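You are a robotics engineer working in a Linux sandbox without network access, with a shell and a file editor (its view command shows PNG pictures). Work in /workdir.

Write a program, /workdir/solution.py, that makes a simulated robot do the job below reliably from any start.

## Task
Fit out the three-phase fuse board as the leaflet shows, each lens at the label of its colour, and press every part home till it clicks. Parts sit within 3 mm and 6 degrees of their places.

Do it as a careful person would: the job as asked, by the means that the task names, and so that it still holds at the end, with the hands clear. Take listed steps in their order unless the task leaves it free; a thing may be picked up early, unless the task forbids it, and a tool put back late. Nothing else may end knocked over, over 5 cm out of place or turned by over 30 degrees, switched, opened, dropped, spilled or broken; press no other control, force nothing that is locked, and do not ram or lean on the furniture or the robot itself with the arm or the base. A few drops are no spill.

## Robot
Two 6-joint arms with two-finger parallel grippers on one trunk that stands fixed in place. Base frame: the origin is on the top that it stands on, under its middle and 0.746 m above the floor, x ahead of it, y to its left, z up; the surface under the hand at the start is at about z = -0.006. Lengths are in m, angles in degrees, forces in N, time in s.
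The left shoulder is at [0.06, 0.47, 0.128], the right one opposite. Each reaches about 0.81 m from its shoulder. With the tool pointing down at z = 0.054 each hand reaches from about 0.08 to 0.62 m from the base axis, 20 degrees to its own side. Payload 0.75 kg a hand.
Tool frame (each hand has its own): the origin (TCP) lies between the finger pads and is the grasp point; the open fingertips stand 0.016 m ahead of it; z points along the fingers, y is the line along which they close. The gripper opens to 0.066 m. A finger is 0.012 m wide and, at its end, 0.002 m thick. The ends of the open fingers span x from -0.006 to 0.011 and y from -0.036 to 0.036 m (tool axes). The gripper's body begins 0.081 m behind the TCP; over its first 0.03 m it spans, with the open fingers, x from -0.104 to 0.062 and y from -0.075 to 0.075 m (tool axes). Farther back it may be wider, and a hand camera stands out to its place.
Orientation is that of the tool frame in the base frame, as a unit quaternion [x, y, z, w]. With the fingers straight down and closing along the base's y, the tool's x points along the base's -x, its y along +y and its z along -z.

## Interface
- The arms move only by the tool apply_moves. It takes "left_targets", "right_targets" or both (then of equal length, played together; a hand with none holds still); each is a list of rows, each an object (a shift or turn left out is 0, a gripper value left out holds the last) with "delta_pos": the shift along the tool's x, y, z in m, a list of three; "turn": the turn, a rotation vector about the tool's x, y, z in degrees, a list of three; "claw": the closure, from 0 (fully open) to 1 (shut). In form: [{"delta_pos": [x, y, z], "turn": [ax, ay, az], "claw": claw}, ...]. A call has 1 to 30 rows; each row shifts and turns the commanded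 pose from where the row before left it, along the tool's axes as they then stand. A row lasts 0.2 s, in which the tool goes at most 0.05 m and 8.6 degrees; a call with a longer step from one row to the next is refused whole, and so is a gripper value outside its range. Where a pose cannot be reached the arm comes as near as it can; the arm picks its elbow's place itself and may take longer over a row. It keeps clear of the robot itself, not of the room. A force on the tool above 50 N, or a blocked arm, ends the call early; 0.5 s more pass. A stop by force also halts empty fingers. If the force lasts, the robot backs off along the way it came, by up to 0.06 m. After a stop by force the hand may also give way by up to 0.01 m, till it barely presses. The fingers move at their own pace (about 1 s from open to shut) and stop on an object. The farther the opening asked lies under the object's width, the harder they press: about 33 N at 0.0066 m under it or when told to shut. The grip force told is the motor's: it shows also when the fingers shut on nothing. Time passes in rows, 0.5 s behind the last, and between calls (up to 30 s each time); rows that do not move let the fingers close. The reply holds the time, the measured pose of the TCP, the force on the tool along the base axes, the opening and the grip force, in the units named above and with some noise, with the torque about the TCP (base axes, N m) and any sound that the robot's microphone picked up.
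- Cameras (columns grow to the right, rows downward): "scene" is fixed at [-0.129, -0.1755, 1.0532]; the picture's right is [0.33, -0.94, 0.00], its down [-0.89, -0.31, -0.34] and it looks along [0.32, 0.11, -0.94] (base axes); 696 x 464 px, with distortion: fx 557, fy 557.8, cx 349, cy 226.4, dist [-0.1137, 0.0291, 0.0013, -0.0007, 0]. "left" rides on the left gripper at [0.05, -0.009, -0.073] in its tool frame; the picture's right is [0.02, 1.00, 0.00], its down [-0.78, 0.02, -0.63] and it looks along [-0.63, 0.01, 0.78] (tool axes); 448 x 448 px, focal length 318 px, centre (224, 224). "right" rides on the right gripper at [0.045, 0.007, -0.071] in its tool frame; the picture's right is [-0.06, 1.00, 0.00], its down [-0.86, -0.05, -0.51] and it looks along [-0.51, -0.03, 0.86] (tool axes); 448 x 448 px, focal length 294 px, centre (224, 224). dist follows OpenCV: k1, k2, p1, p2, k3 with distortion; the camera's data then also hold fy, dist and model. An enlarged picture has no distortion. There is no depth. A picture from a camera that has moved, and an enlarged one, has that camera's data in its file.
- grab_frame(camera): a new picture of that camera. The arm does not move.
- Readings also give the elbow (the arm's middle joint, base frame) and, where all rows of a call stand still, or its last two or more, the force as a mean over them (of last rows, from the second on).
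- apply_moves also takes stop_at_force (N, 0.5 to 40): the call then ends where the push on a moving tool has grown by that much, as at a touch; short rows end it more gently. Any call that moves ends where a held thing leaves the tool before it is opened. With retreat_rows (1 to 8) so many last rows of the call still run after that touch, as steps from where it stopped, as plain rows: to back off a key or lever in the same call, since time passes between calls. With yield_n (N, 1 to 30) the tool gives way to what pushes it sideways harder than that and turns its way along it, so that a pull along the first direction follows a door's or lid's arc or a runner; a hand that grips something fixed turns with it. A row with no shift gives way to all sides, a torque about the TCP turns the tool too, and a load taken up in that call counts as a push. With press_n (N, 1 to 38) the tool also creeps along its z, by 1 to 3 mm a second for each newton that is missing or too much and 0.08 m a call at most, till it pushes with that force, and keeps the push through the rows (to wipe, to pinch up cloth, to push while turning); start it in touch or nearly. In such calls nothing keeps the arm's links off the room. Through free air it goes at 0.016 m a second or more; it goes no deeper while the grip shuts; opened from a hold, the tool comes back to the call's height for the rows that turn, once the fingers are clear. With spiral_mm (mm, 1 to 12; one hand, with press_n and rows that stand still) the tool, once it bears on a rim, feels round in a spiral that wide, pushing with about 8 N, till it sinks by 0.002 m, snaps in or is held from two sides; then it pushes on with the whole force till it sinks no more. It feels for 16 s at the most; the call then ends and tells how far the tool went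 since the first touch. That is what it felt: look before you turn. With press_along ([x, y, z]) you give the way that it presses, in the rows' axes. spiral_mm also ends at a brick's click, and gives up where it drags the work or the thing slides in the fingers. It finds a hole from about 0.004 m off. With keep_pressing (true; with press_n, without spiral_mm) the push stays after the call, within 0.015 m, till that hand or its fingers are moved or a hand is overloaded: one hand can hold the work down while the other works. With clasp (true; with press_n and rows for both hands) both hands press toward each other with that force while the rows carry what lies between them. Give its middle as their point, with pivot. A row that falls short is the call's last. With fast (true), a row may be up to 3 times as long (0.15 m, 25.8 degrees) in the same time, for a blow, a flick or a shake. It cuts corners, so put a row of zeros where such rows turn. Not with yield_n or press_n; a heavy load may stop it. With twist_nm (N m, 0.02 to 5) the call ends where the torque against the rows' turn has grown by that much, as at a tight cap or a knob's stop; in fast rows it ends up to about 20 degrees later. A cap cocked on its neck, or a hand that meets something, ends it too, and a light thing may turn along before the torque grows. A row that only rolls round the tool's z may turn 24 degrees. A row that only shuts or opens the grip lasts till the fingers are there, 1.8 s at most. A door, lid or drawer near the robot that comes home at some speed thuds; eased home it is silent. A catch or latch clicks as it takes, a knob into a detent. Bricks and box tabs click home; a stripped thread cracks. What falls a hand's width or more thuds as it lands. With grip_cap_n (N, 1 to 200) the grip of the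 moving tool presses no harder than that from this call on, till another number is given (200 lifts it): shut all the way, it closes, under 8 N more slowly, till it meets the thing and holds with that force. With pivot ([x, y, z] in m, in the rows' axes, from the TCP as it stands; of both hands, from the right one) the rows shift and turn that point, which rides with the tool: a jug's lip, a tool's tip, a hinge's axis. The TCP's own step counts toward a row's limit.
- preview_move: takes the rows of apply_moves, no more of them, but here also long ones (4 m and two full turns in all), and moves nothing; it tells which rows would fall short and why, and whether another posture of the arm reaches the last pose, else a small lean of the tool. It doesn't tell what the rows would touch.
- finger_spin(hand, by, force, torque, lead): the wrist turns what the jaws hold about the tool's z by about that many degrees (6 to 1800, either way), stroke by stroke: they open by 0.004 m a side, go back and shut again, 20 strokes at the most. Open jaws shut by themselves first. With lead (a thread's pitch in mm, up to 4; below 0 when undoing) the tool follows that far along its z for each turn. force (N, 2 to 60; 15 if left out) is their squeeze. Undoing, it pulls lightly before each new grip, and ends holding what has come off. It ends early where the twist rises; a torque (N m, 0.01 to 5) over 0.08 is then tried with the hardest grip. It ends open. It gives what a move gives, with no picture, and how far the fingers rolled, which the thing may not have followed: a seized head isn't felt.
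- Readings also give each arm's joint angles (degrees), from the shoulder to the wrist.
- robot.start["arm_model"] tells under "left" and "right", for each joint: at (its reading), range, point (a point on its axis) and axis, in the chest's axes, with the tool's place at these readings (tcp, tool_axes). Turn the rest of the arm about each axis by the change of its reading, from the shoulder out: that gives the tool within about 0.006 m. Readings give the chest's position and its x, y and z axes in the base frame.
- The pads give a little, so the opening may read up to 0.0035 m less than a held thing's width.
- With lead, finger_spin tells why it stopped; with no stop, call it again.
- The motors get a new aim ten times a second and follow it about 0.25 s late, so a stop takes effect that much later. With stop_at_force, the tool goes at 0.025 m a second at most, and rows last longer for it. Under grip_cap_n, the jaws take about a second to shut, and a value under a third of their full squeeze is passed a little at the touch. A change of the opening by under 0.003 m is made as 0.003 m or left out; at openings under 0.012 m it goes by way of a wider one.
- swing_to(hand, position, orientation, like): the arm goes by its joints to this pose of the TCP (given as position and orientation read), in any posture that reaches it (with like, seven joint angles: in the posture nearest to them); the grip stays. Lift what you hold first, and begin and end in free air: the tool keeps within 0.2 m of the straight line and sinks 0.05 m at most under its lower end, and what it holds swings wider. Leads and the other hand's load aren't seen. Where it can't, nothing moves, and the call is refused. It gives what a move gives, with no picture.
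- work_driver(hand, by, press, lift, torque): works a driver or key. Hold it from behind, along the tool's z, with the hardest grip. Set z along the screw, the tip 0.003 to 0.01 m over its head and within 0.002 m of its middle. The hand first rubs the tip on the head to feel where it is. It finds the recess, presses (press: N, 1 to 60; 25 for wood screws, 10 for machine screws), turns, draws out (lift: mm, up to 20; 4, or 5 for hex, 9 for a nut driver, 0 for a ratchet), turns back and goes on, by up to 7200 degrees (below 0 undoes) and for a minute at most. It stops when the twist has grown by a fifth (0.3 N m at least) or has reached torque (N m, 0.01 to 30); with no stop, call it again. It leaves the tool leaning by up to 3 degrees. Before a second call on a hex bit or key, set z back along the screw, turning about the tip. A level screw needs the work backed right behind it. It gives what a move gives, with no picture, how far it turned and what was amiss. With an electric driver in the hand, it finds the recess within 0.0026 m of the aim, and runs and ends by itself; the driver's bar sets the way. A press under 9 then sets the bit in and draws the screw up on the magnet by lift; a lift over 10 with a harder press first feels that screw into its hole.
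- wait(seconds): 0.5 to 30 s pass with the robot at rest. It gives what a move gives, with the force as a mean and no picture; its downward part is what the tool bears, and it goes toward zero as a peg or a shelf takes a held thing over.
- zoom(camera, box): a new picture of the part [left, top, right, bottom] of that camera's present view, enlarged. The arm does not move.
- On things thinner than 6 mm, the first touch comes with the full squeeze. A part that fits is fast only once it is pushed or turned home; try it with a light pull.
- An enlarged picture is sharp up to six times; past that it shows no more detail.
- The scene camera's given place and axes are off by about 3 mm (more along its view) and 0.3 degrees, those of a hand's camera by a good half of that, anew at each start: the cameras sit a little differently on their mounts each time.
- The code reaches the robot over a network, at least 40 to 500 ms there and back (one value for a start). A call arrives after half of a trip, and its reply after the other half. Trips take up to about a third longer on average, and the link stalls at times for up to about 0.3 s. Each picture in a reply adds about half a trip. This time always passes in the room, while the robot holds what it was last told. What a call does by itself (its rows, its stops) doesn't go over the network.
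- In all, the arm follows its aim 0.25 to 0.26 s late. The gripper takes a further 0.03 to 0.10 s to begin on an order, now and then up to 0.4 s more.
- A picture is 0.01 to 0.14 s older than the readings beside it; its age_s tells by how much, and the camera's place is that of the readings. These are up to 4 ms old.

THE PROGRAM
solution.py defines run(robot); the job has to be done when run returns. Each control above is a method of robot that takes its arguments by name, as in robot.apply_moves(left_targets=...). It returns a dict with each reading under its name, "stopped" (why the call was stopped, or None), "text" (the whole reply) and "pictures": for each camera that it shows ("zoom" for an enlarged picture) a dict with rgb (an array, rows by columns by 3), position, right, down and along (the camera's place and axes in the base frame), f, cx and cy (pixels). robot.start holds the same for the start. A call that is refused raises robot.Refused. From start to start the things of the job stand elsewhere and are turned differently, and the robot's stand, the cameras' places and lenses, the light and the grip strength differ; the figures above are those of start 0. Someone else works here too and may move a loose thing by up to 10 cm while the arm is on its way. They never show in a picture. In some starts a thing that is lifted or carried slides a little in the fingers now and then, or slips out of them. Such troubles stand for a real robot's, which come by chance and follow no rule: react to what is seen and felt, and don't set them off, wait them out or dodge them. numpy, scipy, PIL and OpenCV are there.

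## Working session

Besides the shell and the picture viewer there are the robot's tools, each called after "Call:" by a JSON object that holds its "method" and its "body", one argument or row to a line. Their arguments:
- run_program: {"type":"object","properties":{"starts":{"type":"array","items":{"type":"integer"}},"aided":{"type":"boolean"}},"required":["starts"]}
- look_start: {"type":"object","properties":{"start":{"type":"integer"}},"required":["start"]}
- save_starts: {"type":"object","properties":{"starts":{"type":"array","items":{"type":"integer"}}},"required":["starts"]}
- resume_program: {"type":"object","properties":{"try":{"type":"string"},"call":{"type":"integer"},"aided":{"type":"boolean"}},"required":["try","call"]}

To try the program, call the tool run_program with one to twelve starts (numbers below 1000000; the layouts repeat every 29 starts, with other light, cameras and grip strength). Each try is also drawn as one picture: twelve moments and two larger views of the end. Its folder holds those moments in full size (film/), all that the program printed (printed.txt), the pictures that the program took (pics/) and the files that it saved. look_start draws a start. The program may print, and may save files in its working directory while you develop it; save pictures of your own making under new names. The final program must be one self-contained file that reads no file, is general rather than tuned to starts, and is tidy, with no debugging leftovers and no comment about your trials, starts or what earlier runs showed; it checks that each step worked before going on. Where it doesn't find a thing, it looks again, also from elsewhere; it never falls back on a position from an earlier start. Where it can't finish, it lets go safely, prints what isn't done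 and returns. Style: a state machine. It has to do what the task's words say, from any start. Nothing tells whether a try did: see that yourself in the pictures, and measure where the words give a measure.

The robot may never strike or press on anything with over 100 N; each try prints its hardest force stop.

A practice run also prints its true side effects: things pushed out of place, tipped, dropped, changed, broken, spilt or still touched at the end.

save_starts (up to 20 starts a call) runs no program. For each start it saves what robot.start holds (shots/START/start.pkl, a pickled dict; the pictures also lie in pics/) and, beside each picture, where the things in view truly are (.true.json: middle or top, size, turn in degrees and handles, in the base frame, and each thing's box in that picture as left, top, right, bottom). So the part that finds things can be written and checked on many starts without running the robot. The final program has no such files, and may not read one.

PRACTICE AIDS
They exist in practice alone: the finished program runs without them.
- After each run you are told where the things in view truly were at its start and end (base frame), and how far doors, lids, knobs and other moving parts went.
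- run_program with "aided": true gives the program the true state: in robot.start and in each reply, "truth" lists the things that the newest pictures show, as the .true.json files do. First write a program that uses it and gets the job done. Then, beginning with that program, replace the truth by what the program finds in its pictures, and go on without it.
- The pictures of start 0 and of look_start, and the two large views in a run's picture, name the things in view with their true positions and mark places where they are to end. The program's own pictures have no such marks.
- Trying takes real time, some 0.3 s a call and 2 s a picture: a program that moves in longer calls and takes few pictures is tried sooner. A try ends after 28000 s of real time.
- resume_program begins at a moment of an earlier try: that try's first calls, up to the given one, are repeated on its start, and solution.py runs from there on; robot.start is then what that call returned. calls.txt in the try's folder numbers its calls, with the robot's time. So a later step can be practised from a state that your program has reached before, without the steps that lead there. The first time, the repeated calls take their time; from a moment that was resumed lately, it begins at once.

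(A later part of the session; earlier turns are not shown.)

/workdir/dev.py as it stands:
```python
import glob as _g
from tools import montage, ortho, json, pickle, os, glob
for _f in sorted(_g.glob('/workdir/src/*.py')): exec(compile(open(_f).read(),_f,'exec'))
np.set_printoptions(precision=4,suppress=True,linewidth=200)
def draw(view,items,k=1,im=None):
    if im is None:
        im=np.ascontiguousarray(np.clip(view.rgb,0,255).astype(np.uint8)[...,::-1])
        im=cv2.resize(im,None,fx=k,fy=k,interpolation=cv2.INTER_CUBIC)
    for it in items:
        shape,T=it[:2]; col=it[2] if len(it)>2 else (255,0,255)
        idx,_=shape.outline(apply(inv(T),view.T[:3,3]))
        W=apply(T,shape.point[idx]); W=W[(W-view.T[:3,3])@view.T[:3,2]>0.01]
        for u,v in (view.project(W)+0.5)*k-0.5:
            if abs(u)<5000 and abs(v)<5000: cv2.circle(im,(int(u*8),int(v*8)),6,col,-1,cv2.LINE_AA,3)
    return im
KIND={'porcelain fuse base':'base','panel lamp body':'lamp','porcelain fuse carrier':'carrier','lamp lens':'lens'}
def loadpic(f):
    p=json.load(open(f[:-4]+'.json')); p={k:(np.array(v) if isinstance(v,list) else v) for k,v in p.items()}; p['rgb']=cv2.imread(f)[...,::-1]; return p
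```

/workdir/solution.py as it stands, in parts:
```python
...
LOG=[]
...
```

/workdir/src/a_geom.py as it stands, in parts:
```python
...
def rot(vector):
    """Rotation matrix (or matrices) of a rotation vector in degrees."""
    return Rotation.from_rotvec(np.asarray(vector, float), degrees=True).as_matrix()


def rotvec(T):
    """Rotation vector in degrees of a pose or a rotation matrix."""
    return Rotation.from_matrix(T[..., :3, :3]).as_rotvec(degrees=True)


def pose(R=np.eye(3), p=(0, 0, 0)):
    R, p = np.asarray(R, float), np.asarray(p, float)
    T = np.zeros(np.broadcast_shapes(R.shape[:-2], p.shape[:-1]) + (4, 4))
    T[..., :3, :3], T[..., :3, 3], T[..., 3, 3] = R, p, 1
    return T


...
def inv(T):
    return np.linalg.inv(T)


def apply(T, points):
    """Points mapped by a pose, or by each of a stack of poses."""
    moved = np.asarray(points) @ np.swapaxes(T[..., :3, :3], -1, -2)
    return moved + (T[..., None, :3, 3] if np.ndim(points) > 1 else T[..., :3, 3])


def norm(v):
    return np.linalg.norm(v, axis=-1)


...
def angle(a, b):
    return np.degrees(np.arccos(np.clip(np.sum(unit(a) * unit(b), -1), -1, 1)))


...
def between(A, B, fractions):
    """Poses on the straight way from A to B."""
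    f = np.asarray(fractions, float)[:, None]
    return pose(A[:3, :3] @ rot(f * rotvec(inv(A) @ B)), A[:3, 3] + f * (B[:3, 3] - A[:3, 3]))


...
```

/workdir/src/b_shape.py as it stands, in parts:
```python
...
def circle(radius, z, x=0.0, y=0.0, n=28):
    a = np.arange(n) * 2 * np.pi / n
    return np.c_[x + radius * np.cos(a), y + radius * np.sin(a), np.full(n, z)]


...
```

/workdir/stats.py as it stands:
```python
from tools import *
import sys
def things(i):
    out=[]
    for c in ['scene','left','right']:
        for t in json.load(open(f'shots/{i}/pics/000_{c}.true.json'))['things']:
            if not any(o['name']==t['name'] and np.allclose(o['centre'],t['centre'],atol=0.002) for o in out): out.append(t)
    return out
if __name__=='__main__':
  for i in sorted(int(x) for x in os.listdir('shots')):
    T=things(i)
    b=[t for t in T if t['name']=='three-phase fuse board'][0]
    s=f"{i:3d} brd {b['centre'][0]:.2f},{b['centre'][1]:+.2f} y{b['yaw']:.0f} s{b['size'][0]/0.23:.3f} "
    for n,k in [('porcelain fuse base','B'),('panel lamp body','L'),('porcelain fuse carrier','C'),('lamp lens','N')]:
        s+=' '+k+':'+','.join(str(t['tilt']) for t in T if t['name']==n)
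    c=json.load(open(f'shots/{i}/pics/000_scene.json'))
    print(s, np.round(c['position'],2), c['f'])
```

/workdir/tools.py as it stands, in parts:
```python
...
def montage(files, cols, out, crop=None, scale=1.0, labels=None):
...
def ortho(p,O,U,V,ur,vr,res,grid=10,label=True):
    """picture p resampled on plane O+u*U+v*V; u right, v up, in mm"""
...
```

```bash
cd /workdir; cat > src/e_kin.py <<'EOF'


# ---------------------------------------------------------------- kinematics

DOWN = np.diag([-1.0, 1.0, -1.0])
LINK_TO_TOOL = np.array([[0, 0, 1.0], [0, 1, 0], [-1, 0, 0]])


def about(axis, degrees):
    return rot(np.asarray(degrees, float)[..., None] * axis)


class Kinematics:
    """One arm's six joints (degrees): waist, shoulder, elbow, forearm roll, wrist bend, tool roll."""

    LIVE = [0, 1, 3, 4, 5, 6]

    def __init__(self, model, chest):
        point, axis, at = (np.array(model[key])[self.LIVE] for key in ("point", "axis", "at"))
        upper, fore, hand = point[2] - point[1], point[4] - point[2], model["tcp"] - point[4]
        self.shoulder = point[1] + chest
        self.lengths = norm(np.array([upper, fore, hand]))
        self.sign = np.sign([axis[0, 2], 1, 1, axis[3] @ fore, 1, axis[5] @ hand])
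        self.crook = np.degrees(np.arctan2(upper @ np.cross(axis[1], Z), upper[2])) - at[1]
        self.limits = np.array(model["range"])[self.LIVE]

    def chain(self, q):
        """The tool's pose, and a point on each joint's axis and that axis."""
        q = np.asarray(q, float)
        waist = about(Z, q[..., 0])
        upper = waist @ about(Y, q[..., 1] + self.crook - 90)
        fore = waist @ about(Y, q[..., 1] + q[..., 2] - 90) @ about(X, q[..., 3])
        hand = fore @ about(Y, q[..., 4]) @ about(X, q[..., 5])
        elbow = self.shoulder + self.lengths[0] * upper[..., 0]
        wrist = elbow + self.lengths[1] * fore[..., 0]
        shoulder = np.broadcast_to(self.shoulder, elbow.shape)
        points = np.stack([shoulder, shoulder, elbow, wrist, wrist, wrist], -2)
        axes = np.stack([waist[..., 2], waist[..., 1], waist[..., 1], fore[..., 0], fore[..., 1], hand[..., 0]], -2)
        return pose(hand @ LINK_TO_TOOL, wrist + self.lengths[2] * hand[..., 0]), points, axes

    def tool(self, q):
        return self.chain(q)[0]

    def jacobian(self, q):
        T, points, axes = self.chain(q)
        return np.c_[np.cross(axes, T[:3, 3] - points), axes].T

    def gravity(self, q):
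        """The torques (N m) with which the arm's weight pulls on its joints."""
        T, points, axes = self.chain(q)
        elbow, wrist = points[..., 2, :], points[..., 3, :]
        weights = ((7.8, 0.3 * self.shoulder + 0.7 * elbow, 2), (7.2, 0.37 * elbow + 0.63 * wrist, 3),
                   (9.0, apply(T, np.array([-0.004, 0, -0.11])), 6))
        return sum(-weight * np.cross(axes, place[..., None, :] - points)[..., 2] * (np.arange(6) < joints)
                   for weight, place, joints in weights)

    def joints(self, T):
        """Joint angles for tool poses, and how many degrees they keep from any limit or dead point."""
        upper, fore, hand = self.lengths
        wrist = T[..., :3, 3] - hand * T[..., :3, 2] - self.shoulder
        span = norm(wrist)
        lift = np.degrees(np.arccos(np.clip((upper ** 2 + span ** 2 - fore ** 2) / (2 * upper * span), -1, 1)))
        bend = np.degrees(np.arccos(np.clip((span ** 2 - upper ** 2 - fore ** 2) / (2 * upper * fore), -1, 1)))
        waist = np.degrees(np.arctan2(wrist[..., 1], wrist[..., 0]))
        shoulder, elbow = angle(wrist, Z) - lift - self.crook, bend + self.crook
        forearm = about(Z, waist) @ about(Y, shoulder + elbow - 90)
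        M = np.swapaxes(forearm, -1, -2) @ T[..., :3, :3] @ LINK_TO_TOOL.T
        q = np.stack([waist, shoulder, elbow,
                      np.degrees(np.arctan2(M[..., 1, 0], -M[..., 2, 0])),
                      np.degrees(np.arccos(np.clip(M[..., 0, 0], -1, 1))),
                      np.degrees(np.arctan2(M[..., 0, 1], M[..., 0, 2]))], -1)
        room = np.minimum(q - self.limits[:, 0], self.limits[:, 1] - q).min(-1)
        return q, np.minimum(room, np.minimum(bend - 18, q[..., 4] - 5))

    def as_read(self, q):
        """The seven joint angles as the robot names them."""
        return np.insert(q * self.sign, 2, 0).tolist()
EOF
cat > exp/e4.py <<'EOF'
import pickle
def run(robot):
    rng=np.random.default_rng(int(robot.start['left_position'][0]*1e4)); LOG=[]
    K={h:Kinematics(robot.start['arm_model'][h],robot.start['chest position']) for h in ('left','right')}
    def meas(r,h): return K[h].joints(pose(Rotation.from_quat(r[h+'_orientation']).as_matrix(),r[h+'_position']))[0]
    for n in range(9):
        cmd={}
        for h,sg in (('left',1),('right',-1)):
            while True:
                az=rng.uniform(-15,15); rad=rng.uniform(0.18,0.62)
                T=pose(rot([0,0,az])@rot([rng.uniform(-30,30),rng.uniform(-35,15),0])@rot([0,0,rng.uniform(-140,140)])@DOWN,K[h].shoulder*[1,1,0]+rot([0,0,az+sg*25])@[rad,0,0.13])
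                q,room=K[h].joints(T)
                if room<10: continue
                try: r=robot.swing_to(hand=h,position=T[:3,3].tolist(),orientation=Rotation.from_matrix(T[:3,:3]).as_quat().tolist(),like=K[h].as_read(q)); break
                except robot.Refused as e: print(e)
            cmd[h]=q
        for m in range(4):
            if m%2==0: d={h:rng.choice([-1,1],6) for h in K}
            else: d={h:-d[h] for h in K}
            for size in (2.5,0,0.2,0.2,0.5):
                rows={}; before={h:meas(r,h) for h in K}
                for h in K:
                    new=cmd[h]+d[h]*size*np.array([1,1,1,0.7,0.7,0.7]); D=inv(K[h].tool(cmd[h]))@K[h].tool(new); cmd[h]=new
                    rows[h+'_targets']=[dict(delta_pos=D[:3,3].tolist(),turn=rotvec(D).tolist())]
                r=robot.apply_moves(**rows)
                for h in K: LOG.append(dict(h=h,n=n,cmd=cmd[h],q=meas(r,h),before=before[h],d=d[h],size=size,g=K[h].gravity(cmd[h]),tau=K[h].jacobian(cmd[h]).T@np.r_[r[h+'_force'],r[h+'_torque']]))
    pickle.dump(LOG,open('log.pkl','wb'))
EOF
cat src/a_geom.py src/e_kin.py exp/e4.py > solution.py
```

```text
(no output)
```

Call:
{"method": "run_program", "body": {
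  "starts": [3,4,5],
  "aided": true
}}

```text
start 3: the program crashed; ended at 9 s after 8 calls; force stops 0; side effects: none; picture: runs/008_start3/film.png
truly, at the start (base frame, m): porcelain fuse base middle [0.463, 0.438, 0.012], turned 56.0 degrees; porcelain fuse base middle [0.429, 0.253, 0.017], turned 110.0 degrees; panel lamp body middle [0.419, -0.111, 0.025], turned 69.0 degrees; panel lamp body middle [0.427, -0.19, 0.024], turned 7.0 degrees; panel lamp body middle [0.465, -0.279, 0.013], turned -111.0 degrees; porcelain fuse carrier middle [0.312, 0.373, 0.017], turned 14.0 degrees; porcelain fuse carrier middle [0.209, 0.422, 0.017], turned -20.0 degrees; porcelain fuse carrier middle [0.308, 0.259, 0.017], turned -54.0 degrees; lamp lens middle [0.23, -0.135, 0.014], turned 66.0 degrees; lamp lens middle [0.276, -0.253, 0.014], turned 5.0 degrees; lamp lens middle [0.316, -0.105, 0.014], turned 178.0 degrees; three-phase fuse board middle [0.336, 0.096, 0.023], turned -89.0 degrees; fuse board kit board middle [0.336, 0.096, 0.009], turned -89.0 degrees; fuse board leaflet middle [0.602, 0.157, 0.117], turned -85.0 degrees; yellow link plug middle [0.252, 0.607, -0.004], turned 118.0 degrees
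truly, at the end (base frame, m): porcelain fuse base middle [0.463, 0.438, 0.012], turned 56.0 degrees; porcelain fuse base middle [0.197, 0.347, 0.012], turned -123.0 degrees; porcelain fuse base middle [0.429, 0.253, 0.017], turned 110.0 degrees; panel lamp body middle [0.419, -0.111, 0.025], turned 69.0 degrees; panel lamp body middle [0.427, -0.19, 0.024], turned 7.0 degrees; panel lamp body middle [0.465, -0.279, 0.013], turned -111.0 degrees; porcelain fuse carrier middle [0.312, 0.373, 0.017], turned 14.0 degrees; porcelain fuse carrier middle [0.308, 0.259, 0.017], turned -54.0 degrees; lamp lens middle [0.23, -0.135, 0.014], turned 66.0 degrees; lamp lens middle [0.276, -0.253, 0.014], turned 5.0 degrees; lamp lens middle [0.316, -0.105, 0.014], turned 178.0 degrees; yellow link lead middle [0.308, -0.439, -0.005]; yellow link plug middle [0.246, -0.479, -0.004], turned 100.0 degrees; yellow link plug middle [0.234, -0.446, -0.004], turned 94.0 degrees; yellow link lead middle [0.266, 0.668, -0.007]
Traceback (most recent call last):
  File "solution.py", line 195, in run
    r=robot.apply_moves(**rows)
Refused: row 1 steps farther than a row can; nothing moved

start 4: the program crashed; ended at 56 s after 47 calls; force stops 0; side effects: none; picture: runs/008_start4/film.png
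truly, at the start (base frame, m): porcelain fuse base middle [0.222, 0.338, 0.009], turned 104.0 degrees; porcelain fuse base middle [0.373, 0.251, 0.023], turned 148.0 degrees; porcelain fuse base middle [0.393, 0.14, 0.023], turned 164.0 degrees; panel lamp body middle [0.437, -0.197, 0.027], turned 14.0 degrees; panel lamp body middle [0.483, -0.271, 0.027], turned -147.0 degrees; panel lamp body middle [0.387, -0.327, 0.027], turned -61.0 degrees; porcelain fuse carrier middle [0.232, 0.274, 0.02], turned 135.0 degrees; porcelain fuse carrier middle [0.505, 0.254, 0.008], turned -119.0 degrees; porcelain fuse carrier middle [0.289, 0.136, 0.026], turned 6.0 degrees; lamp lens middle [0.254, -0.327, 0.017], turned 87.0 degrees; lamp lens middle [0.259, -0.475, 0.005], turned 38.0 degrees; lamp lens middle [0.329, -0.231, 0.017], turned 91.0 degrees; three-phase fuse board middle [0.354, -0.049, 0.026], turned -88.0 degrees; fuse board kit board middle [0.354, -0.049, 0.012], turned -88.0 degrees; fuse board leaflet middle [0.615, -0.044, 0.13], turned -87.0 degrees; yellow link plug middle [0.222, 0.453, -0.002], turned 100.0 degrees
truly, at the end (base frame, m): porcelain fuse base middle [0.222, 0.338, 0.009], turned 104.0 degrees; porcelain fuse base middle [0.373, 0.251, 0.023], turned 148.0 degrees; porcelain fuse base middle [0.393, 0.14, 0.023], turned 164.0 degrees; panel lamp body middle [0.437, -0.197, 0.027], turned 14.0 degrees; panel lamp body middle [0.483, -0.271, 0.027], turned -147.0 degrees; panel lamp body middle [0.387, -0.327, 0.027], turned -61.0 degrees; porcelain fuse carrier middle [0.232, 0.274, 0.02], turned 135.0 degrees; porcelain fuse carrier middle [0.505, 0.254, 0.008], turned -119.0 degrees; porcelain fuse carrier middle [0.289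, 0.136, 0.026], turned 6.0 degrees; lamp lens middle [0.254, -0.327, 0.017], turned 87.0 degrees; lamp lens middle [0.259, -0.475, 0.005], turned 38.0 degrees; lamp lens middle [0.329, -0.231, 0.017], turned 91.0 degrees; yellow link lead middle [0.36, -0.534, -0.005]; yellow link lead middle [0.274, 0.493, -0.005]; yellow link plug middle [0.222, 0.453, -0.002], turned 100.0 degrees; yellow link plug middle [0.198, 0.457, -0.002], turned 124.0 degrees
Traceback (most recent call last):
  File "solution.py", line 195, in run
    r=robot.apply_moves(**rows)
Refused: row 1 steps farther than a row can; nothing moved

start 5: the program crashed; ended at 100 s after 91 calls; force stops 2, the hardest at 180 N; side effects: none; picture: runs/008_start5/film.png
truly, at the start (base frame, m): porcelain fuse base middle [0.287, 0.297, 0.026], turned -82.0 degrees; porcelain fuse base middle [0.176, 0.24, 0.026], turned 150.0 degrees; porcelain fuse base middle [0.356, 0.132, 0.028], turned -120.0 degrees; panel lamp body middle [0.444, -0.213, 0.033], turned 141.0 degrees; panel lamp body middle [0.499, -0.365, 0.032], turned 112.0 degrees; panel lamp body middle [0.367, -0.377, 0.032], turned -106.0 degrees; porcelain fuse carrier middle [0.255, 0.211, 0.025], turned 75.0 degrees; porcelain fuse carrier middle [0.385, 0.359, 0.017], turned 80.0 degrees; porcelain fuse carrier middle [0.257, 0.113, 0.031], turned -165.0 degrees; lamp lens middle [0.312, -0.265, 0.022], turned 127.0 degrees; lamp lens middle [0.261, -0.403, 0.022], turned -79.0 degrees; lamp lens middle [0.276, -0.35, 0.022], turned 148.0 degrees; three-phase fuse board middle [0.336, -0.062, 0.031], turned -81.0 degrees; fuse board kit board middle [0.336, -0.062, 0.017], turned -81.0 degrees; fuse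 board leaflet middle [0.588, -0.053, 0.14], turned -80.0 degrees; yellow link plug middle [0.179, 0.422, 0.003], turned 101.0 degrees
truly, at the end (base frame, m): porcelain fuse base middle [0.287, 0.297, 0.026], turned -82.0 degrees; porcelain fuse base middle [0.176, 0.24, 0.026], turned 150.0 degrees; porcelain fuse base middle [0.356, 0.132, 0.028], turned -120.0 degrees; panel lamp body middle [0.444, -0.213, 0.033], turned 141.0 degrees; panel lamp body middle [0.499, -0.365, 0.032], turned 112.0 degrees; panel lamp body middle [0.367, -0.377, 0.032], turned -106.0 degrees; porcelain fuse carrier middle [0.255, 0.211, 0.025], turned 75.0 degrees; porcelain fuse carrier middle [0.385, 0.359, 0.017], turned 80.0 degrees; porcelain fuse carrier middle [0.257, 0.113, 0.031], turned -165.0 degrees; lamp lens middle [0.312, -0.265, 0.022], turned 127.0 degrees; lamp lens middle [0.261, -0.403, 0.022], turned -79.0 degrees; lamp lens middle [0.276, -0.35, 0.022], turned 148.0 degrees; yellow link lead middle [0.394, -0.61, 0.0]; yellow link plug middle [0.36, -0.559, 0.003], turned 107.0 degrees; yellow link plug middle [0.294, -0.656, 0.003], turned 88.0 degrees; yellow link lead middle [0.252, 0.47, 0.001]
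Traceback (most recent call last):
  File "solution.py", line 195, in run
    r=robot.apply_moves(**rows)
Refused: row 1 steps farther than a row can; nothing moved
```

```bash
cd /workdir; cat > exp/fr.py <<'EOF'
import sys; sys.path.insert(0,'/workdir')
from dev import *
for d in sorted(glob.glob('runs/008*')):
    L=pickle.load(open(d+'/log.pkl','rb'))
    for h in ('left','right'):
        s=''
        for j in range(6):
            O=[l for l in L if l['h']==h and l['size']>0 and abs(l['q'][j]-l['before'][j])>0.1]
            A=np.array([[1,l['g'][j],-l['d'][j],-l['d'][j]*abs(l['g'][j]),-l['d'][j]*(l['size']>1)] for l in O]); b=np.array([l['q'][j]-l['cmd'][j] for l in O])
            x=np.linalg.solve(A.T@A+0.05*np.eye(5),A.T@b); s+=f' | {" ".join("%.2f"%v for v in x)} r{np.std(b-A@x):.2f}'
        print(d[-6:],h[0],s)
print(np.array([l['g'] for l in L]).min(0),np.array([l['g'] for l in L]).max(0))
for l in [l for l in L if l['h']=='left'][20:32]: print(l['size'],l['d'],(l['q']-l['cmd']).round(2),l['tau'].round(2))
EOF
python3 exp/fr.py
```

```text
Traceback (most recent call last):
  File "/workdir/exp/fr.py", line 4, in <module>
    L=pickle.load(open(d+'/log.pkl','rb'))
                  ~~~~^^^^^^^^^^^^^^^^^^^
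FileNotFoundError: [Errno 2] No such file or directory: 'runs/008_start3/log.pkl'
```

```bash
cd /workdir; grep -v apply_moves$ runs/008_start5/calls.txt | tr '\n' ';'; python3 -c "
from tools import *
f=sorted(glob.glob('runs/008_start5/film/*.png')); print(cv2.imread(f[0]).shape)
montage(f[2:12:2]+f[11:],3,'tmp/m.png',scale=0.6,labels=[x[-10:] for x in f[2:12:2]+f[11:]])"; awk '{print $2}' runs/008_start5/calls.txt | awk 'NR>1{printf "%.1f ", $1-p} {p=$1}'
```

```text
1 2.1 s swing_to;2 5.7 s swing_to;23 26.5 s swing_to;24 28.1 s swing_to;45 49.7 s swing_to;46 51.4 s swing_to;67 73.0 s swing_to;68 74.8 s swing_to;89 96.9 s swing_to;90 99.1 s swing_to;(400, 640, 3)
3.6 0.9 1.0 0.9 1.3 1.0 0.9 1.0 1.0 0.9 1.0 0.9 1.0 1.0 0.9 1.1 0.9 1.0 0.9 1.0 1.0 1.2 1.6 1.0 0.9 1.0 1.0 0.9 1.0 0.9 1.0 0.9 1.0 1.0 0.9 1.0 1.0 0.9 1.2 1.0 1.0 0.9 1.0 2.1 1.7 1.0 0.9 1.0 0.9 1.0 0.9 1.0 0.9 1.0 1.1 1.1 1.0 1.0 1.0 1.0 1.0 1.0 0.9 1.0 1.0 1.9 1.8 1.1 0.9 1.0 1.0 1.0 1.0 1.0 1.0 1.0 1.0 0.9 1.0 0.9 1.1 1.0 0.9 1.0 1.1 1.0 0.9 2.3 2.2 
```

View /workdir/tmp/m.png

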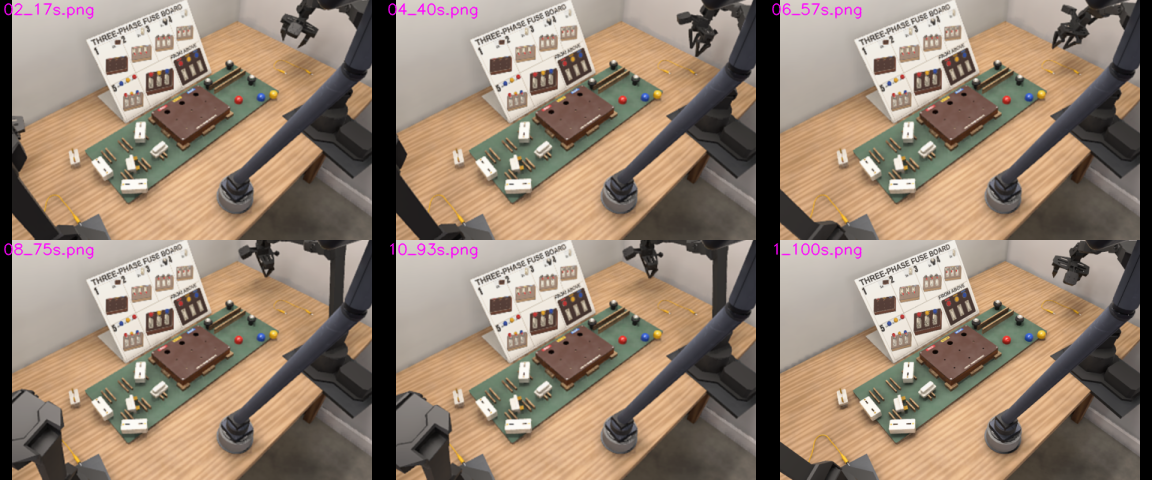

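```bash
cd /workdir; cat >> dev.py <<'EOF'
from stats import things
def undist(p):
    K=np.array([[p['f'],0,p['cx']-0.5],[0,p['fy'],p['cy']-0.5],[0,0,1]]); K2=K.copy(); K2[1,1]=p['f']
    q=dict(p); q['rgb']=cv2.undistort(p['rgb'],K,np.array(p['dist']),None,K2); return q
def trueboard(st):
    for k in (st,st%29,st%29+29):
        if not os.path.exists(f'/workdir/shots/{k}'): continue
        T=things(k); b=[t for t in T if 'three' in t['name']][0]; kit=[t for t in T if 'kit' in t['name']]
        s=kit[0]['size'][0]/0.76 if kit else b['size'][0]/0.24
        return pose(rot([0,0,b['yaw']+90]),[*b['centre'][:2],b['centre'][2]+0.020*s]),s
EOF
python3 -c "
from dev import *
ims=[]
for st in (0,2,8,1,10,31):
    p=undist(pickle.load(open(f'shots/{st}/start.pkl','rb'))['pictures']['scene']); B,s=trueboard(st)
    ims.append(ortho(p,B[:3,3]*[1,1,0],-B[:3,1],B[:3,0],(-1400,1000),(-600,900),3.5,200))
    c=apply(inv(B),p['position']); cv2.circle(ims[-1],(int((1400-c[1]*1000)/3.5),int((900-c[0]*1000)/3.5)),4,(0,0,255),-1)
montage(ims,2,'tmp/m.png',labels=['','','','','',''])"
```

```text
(no output)
```

View /workdir/tmp/m.png

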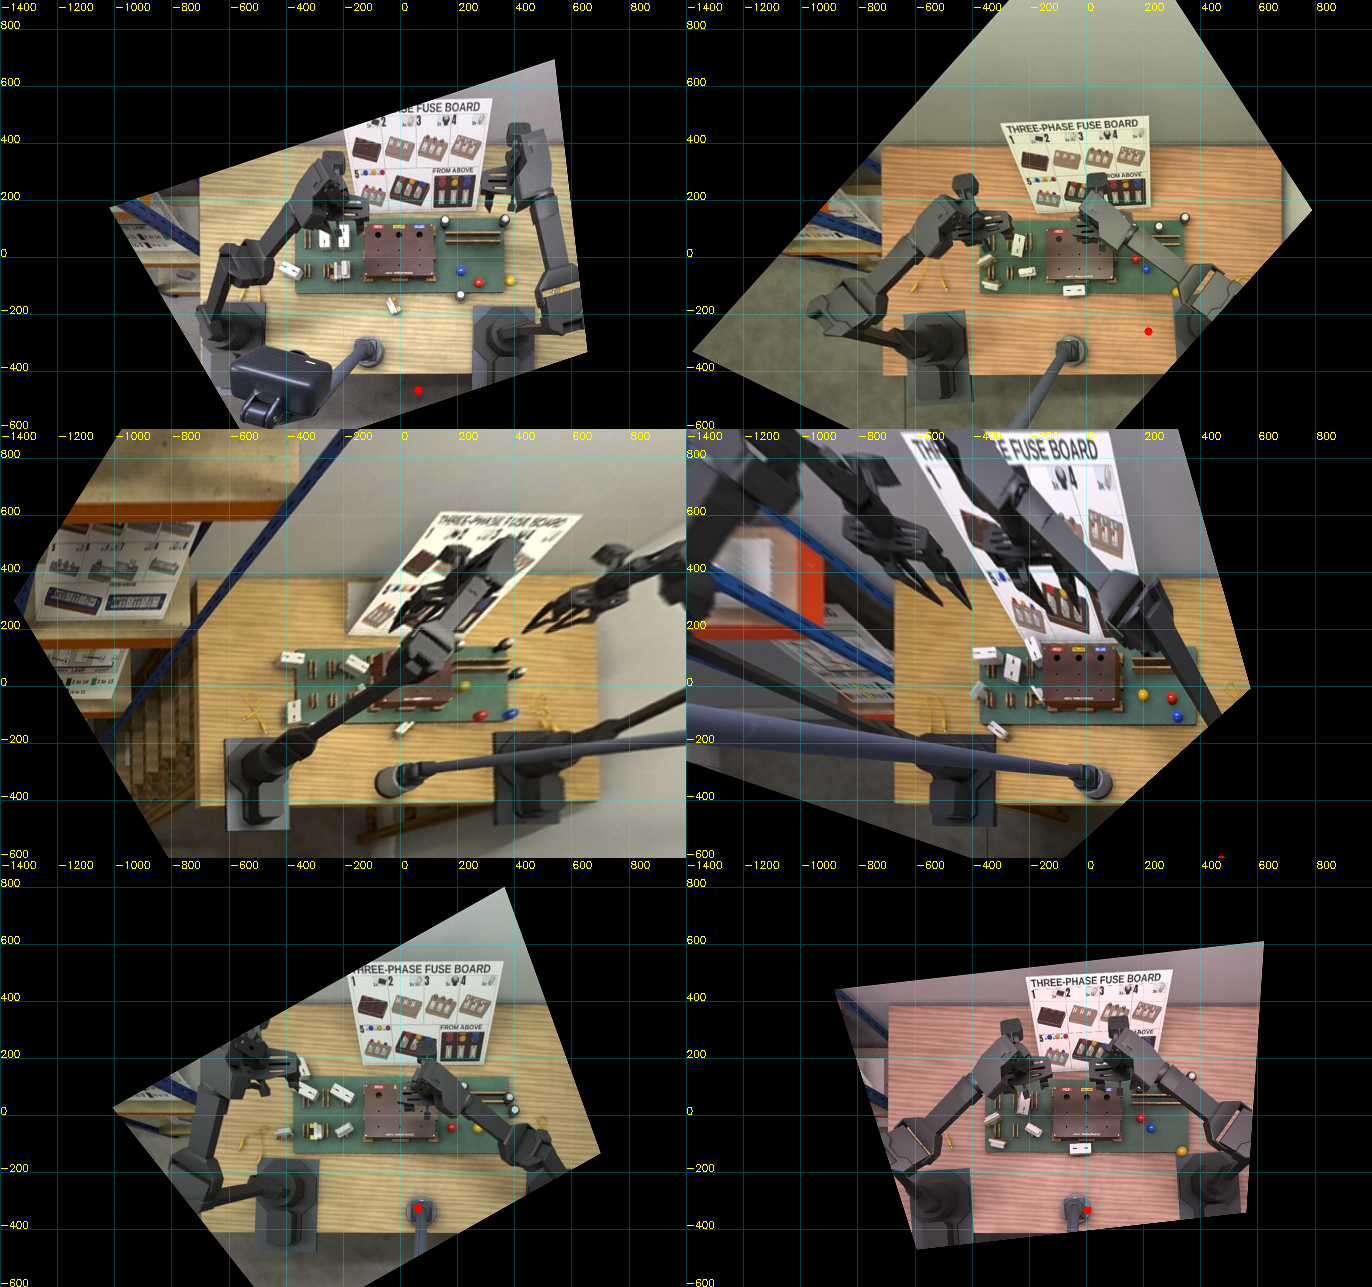

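```bash
cd /workdir
python3 - <<'EOF'
s=open('/workdir/exp/e4.py').read()
s=s.replace("az=rng.uniform(-15,15); rad=rng.uniform(0.18,0.62)","rad=rng.uniform(0.2,0.62); az=-sg*(5+max(0,rad-0.38)*190)")
s=s.replace("rot([0,0,az+sg*25])@[rad,0,0.13])","rot([0,0,az])@[rad,0,0.15])\n                if (n+(sg>0))%2 and rad>0.4: continue")
s=s.replace("D=inv(K[h].tool(cmd[h]))@K[h].tool(new); cmd[h]=new","W=between(K[h].tool(cmd[h]),K[h].tool(new),[0,0.5,1] if size>1 else [0,1]); cmd[h]=new")
s=s.replace("[dict(delta_pos=D[:3,3].tolist(),turn=rotvec(D).tolist())]","[dict(delta_pos=D[:3,3].tolist(),turn=rotvec(D).tolist()) for D in inv(W[:-1])@W[1:]]")
s=s.replace("r=robot.apply_moves(**rows)","r=robot.apply_moves(**rows)\n                if r['stopped'] or 'reach' in r['text']: print(r['text'])")
open('/workdir/exp/e4.py','w').write(s)
EOF
cat src/a_geom.py src/e_kin.py exp/e4.py > solution.py; sed -i 's/runs\/008/runs\/009/' exp/fr.py
```

```text
(no output)
```

Call:
{"method": "run_program", "body": {
  "starts": [4,5],
  "aided": true
}}

```text
start 4: the program ran to its end; ended at 229 s after 198 calls; force stops 0; side effects: none; picture: runs/009_start4/film.png
truly, at the start (base frame, m): porcelain fuse base middle [0.222, 0.338, 0.009], turned 104.0 degrees; porcelain fuse base middle [0.373, 0.251, 0.023], turned 148.0 degrees; porcelain fuse base middle [0.393, 0.14, 0.023], turned 164.0 degrees; panel lamp body middle [0.437, -0.197, 0.027], turned 14.0 degrees; panel lamp body middle [0.483, -0.271, 0.027], turned -147.0 degrees; panel lamp body middle [0.387, -0.327, 0.027], turned -61.0 degrees; porcelain fuse carrier middle [0.232, 0.274, 0.02], turned 135.0 degrees; porcelain fuse carrier middle [0.505, 0.254, 0.008], turned -119.0 degrees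; porcelain fuse carrier middle [0.289, 0.136, 0.026], turned 6.0 degrees; lamp lens middle [0.254, -0.327, 0.017], turned 87.0 degrees; lamp lens middle [0.259, -0.475, 0.005], turned 38.0 degrees; lamp lens middle [0.329, -0.231, 0.017], turned 91.0 degrees; three-phase fuse board middle [0.354, -0.049, 0.026], turned -88.0 degrees; fuse board kit board middle [0.354, -0.049, 0.012], turned -88.0 degrees; fuse board leaflet middle [0.615, -0.044, 0.13], turned -87.0 degrees; yellow link plug middle [0.222, 0.453, -0.002], turned 100.0 degrees
truly, at the end (base frame, m): porcelain fuse base middle [0.222, 0.338, 0.009], turned 104.0 degrees; porcelain fuse base middle [0.373, 0.251, 0.023], turned 148.0 degrees; porcelain fuse base middle [0.393, 0.14, 0.023], turned 164.0 degrees; panel lamp body middle [0.437, -0.197, 0.027], turned 14.0 degrees; panel lamp body middle [0.483, -0.271, 0.027], turned -147.0 degrees; panel lamp body middle [0.387, -0.327, 0.027], turned -61.0 degrees; porcelain fuse carrier middle [0.232, 0.274, 0.02], turned 135.0 degrees; porcelain fuse carrier middle [0.505, 0.254, 0.008], turned -119.0 degrees; porcelain fuse carrier middle [0.289, 0.136, 0.026], turned 6.0 degrees; lamp lens middle [0.254, -0.327, 0.017], turned 87.0 degrees; lamp lens middle [0.259, -0.475, 0.005], turned 38.0 degrees; lamp lens middle [0.329, -0.231, 0.017], turned 91.0 degrees; yellow link lead middle [0.274, 0.493, -0.005]; yellow link plug middle [0.222, 0.453, -0.002], turned 100.0 degrees; yellow link plug middle [0.198, 0.457, -0.002], turned 124.0 degrees; yellow link lead middle [0.36, -0.534, -0.005]

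start 5: the program ran to its end; ended at 218 s after 198 calls; force stops 0; side effects: none; picture: runs/009_start5/film.png
truly, at the start (base frame, m): porcelain fuse base middle [0.287, 0.297, 0.026], turned -82.0 degrees; porcelain fuse base middle [0.176, 0.24, 0.026], turned 150.0 degrees; porcelain fuse base middle [0.356, 0.132, 0.028], turned -120.0 degrees; panel lamp body middle [0.444, -0.213, 0.033], turned 141.0 degrees; panel lamp body middle [0.499, -0.365, 0.032], turned 112.0 degrees; panel lamp body middle [0.367, -0.377, 0.032], turned -106.0 degrees; porcelain fuse carrier middle [0.255, 0.211, 0.025], turned 75.0 degrees; porcelain fuse carrier middle [0.385, 0.359, 0.017], turned 80.0 degrees; porcelain fuse carrier middle [0.257, 0.113, 0.031], turned -165.0 degrees; lamp lens middle [0.312, -0.265, 0.022], turned 127.0 degrees; lamp lens middle [0.261, -0.403, 0.022], turned -79.0 degrees; lamp lens middle [0.276, -0.35, 0.022], turned 148.0 degrees; three-phase fuse board middle [0.336, -0.062, 0.031], turned -81.0 degrees; fuse board kit board middle [0.336, -0.062, 0.017], turned -81.0 degrees; fuse board leaflet middle [0.588, -0.053, 0.14], turned -80.0 degrees; yellow link plug middle [0.179, 0.422, 0.003], turned 101.0 degrees
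truly, at the end (base frame, m): porcelain fuse base middle [0.287, 0.297, 0.026], turned -82.0 degrees; porcelain fuse base middle [0.176, 0.24, 0.026], turned 150.0 degrees; porcelain fuse base middle [0.356, 0.132, 0.028], turned -120.0 degrees; panel lamp body middle [0.444, -0.213, 0.033], turned 141.0 degrees; panel lamp body middle [0.499, -0.365, 0.032], turned 112.0 degrees; panel lamp body middle [0.367, -0.377, 0.032], turned -106.0 degrees; porcelain fuse carrier middle [0.255, 0.211, 0.025], turned 75.0 degrees; porcelain fuse carrier middle [0.385, 0.359, 0.017], turned 80.0 degrees; porcelain fuse carrier middle [0.257, 0.113, 0.031], turned -165.0 degrees; lamp lens middle [0.312, -0.265, 0.022], turned 127.0 degrees; lamp lens middle [0.261, -0.403, 0.022], turned -79.0 degrees; lamp lens middle [0.276, -0.35, 0.022], turned 148.0 degrees; yellow link lead middle [0.252, 0.47, 0.001]; yellow link plug middle [0.179, 0.422, 0.003], turned 101.0 degrees; yellow link plug middle [0.183, 0.5, 0.003], turned 124.0 degrees; yellow link plug middle [0.36, -0.559, 0.003], turned 107.0 degrees
```

```bash
cd /workdir; python3 exp/fr.py
```

```text
start4 l  | 0.02 0.00 0.34 0.00 0.01 r0.11 | 0.01 0.15 0.08 0.08 0.07 r0.11 | 0.14 0.11 0.79 -0.08 0.05 r0.13 | 0.03 0.66 0.04 0.30 0.08 r0.16 | 0.01 0.39 0.05 0.10 0.10 r0.17 | -0.01 -1.39 0.20 0.46 0.07 r0.21
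start4 r  | -0.01 0.00 0.31 0.00 0.00 r0.14 | 0.04 0.14 0.15 0.08 -0.00 r0.11 | 0.16 0.10 0.49 -0.02 0.09 r0.14 | -0.02 0.68 0.06 0.24 0.04 r0.13 | -0.01 0.33 -0.03 0.34 0.12 r0.15 | -0.02 0.38 0.24 -0.49 0.13 r0.20
start5 l  | -0.03 0.00 0.33 0.00 -0.02 r0.16 | 0.02 0.14 0.07 0.09 0.04 r0.15 | 0.52 0.01 0.52 -0.04 0.07 r0.16 | 0.03 0.57 0.12 0.16 0.03 r0.16 | -0.01 0.51 0.06 0.12 0.05 r0.17 | -0.05 0.62 0.26 -0.13 0.14 r0.22
start5 r  | -0.00 0.00 0.28 0.00 0.04 r0.13 | 0.02 0.15 0.12 0.08 0.05 r0.13 | 0.05 0.13 -0.18 0.14 0.05 r0.16 | -0.02 0.57 0.09 0.08 0.04 r0.15 | -0.04 0.58 0.08 0.08 0.09 r0.15 | 0.00 0.17 0.16 0.09 0.06 r0.21
[ 0.      2.1029  3.4388 -0.3454 -0.2949 -0.0209] [0.     8.9692 4.3743 0.3471 0.4001 0.0122]
2.5 [ 1  1  1 -1 -1 -1] [-0.61  0.04  0.08 -0.12 -0.08  0.55] [-1.14 -3.84 -2.54  0.62 -0.53  0.24]
0 [ 1  1  1 -1 -1 -1] [-0.38  0.38  0.21 -0.18 -0.07  0.58] [-0.77 -2.22 -1.4   0.27 -0.23  0.18]
0.2 [ 1  1  1 -1 -1 -1] [-0.53  0.19  0.44 -0.02 -0.23  0.47] [-1.16 -3.04 -2.06  0.24 -0.41  0.16]
0.2 [ 1  1  1 -1 -1 -1] [-0.63  0.22  0.18 -0.17  0.01  0.4 ] [-0.81 -2.95 -1.43  0.33  0.07  0.16]
0.5 [ 1  1  1 -1 -1 -1] [-0.69  0.38 -0.24  0.04  0.16  0.33] [-0.81 -2.72 -2.03  0.27 -0.44  0.12]
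2.5 [-1 -1 -1  1  1  1] [ 0.02  2.38  0.53 -0.23  0.22 -0.38] [ 0.14  2.82  1.46 -0.47 -0.04 -0.17]
0 [-1 -1 -1  1  1  1] [-0.01  2.41  0.49 -0.12  0.31 -0.43] [ 0.41  2.17  1.04 -0.3  -0.1  -0.19]
0.2 [-1 -1 -1  1  1  1] [ 0.21  2.    0.47 -0.26 -0.28 -0.3 ] [-0.95  0.6  -2.51 -0.1  -2.28 -0.14]
0.2 [-1 -1 -1  1  1  1] [ 0.38  2.25  0.58 -0.45  0.02 -0.24] [-0.16  2.34  0.5  -0.39 -0.65 -0.18]
0.5 [-1 -1 -1  1  1  1] [ 0.35  2.18  0.72 -0.36  0.24 -0.18] [ 0.16  1.44 -0.1  -0.16 -0.59 -0.15]
2.5 [-1  1 -1 -1 -1 -1] [0.14 0.72 0.63 0.01 0.67 0.32] [1.22 1.05 3.39 0.05 2.51 0.19]
0 [-1  1 -1 -1 -1 -1] [0.11 0.82 0.5  0.12 0.63 0.14] [1.08 0.58 3.31 0.03 2.61 0.16]
```

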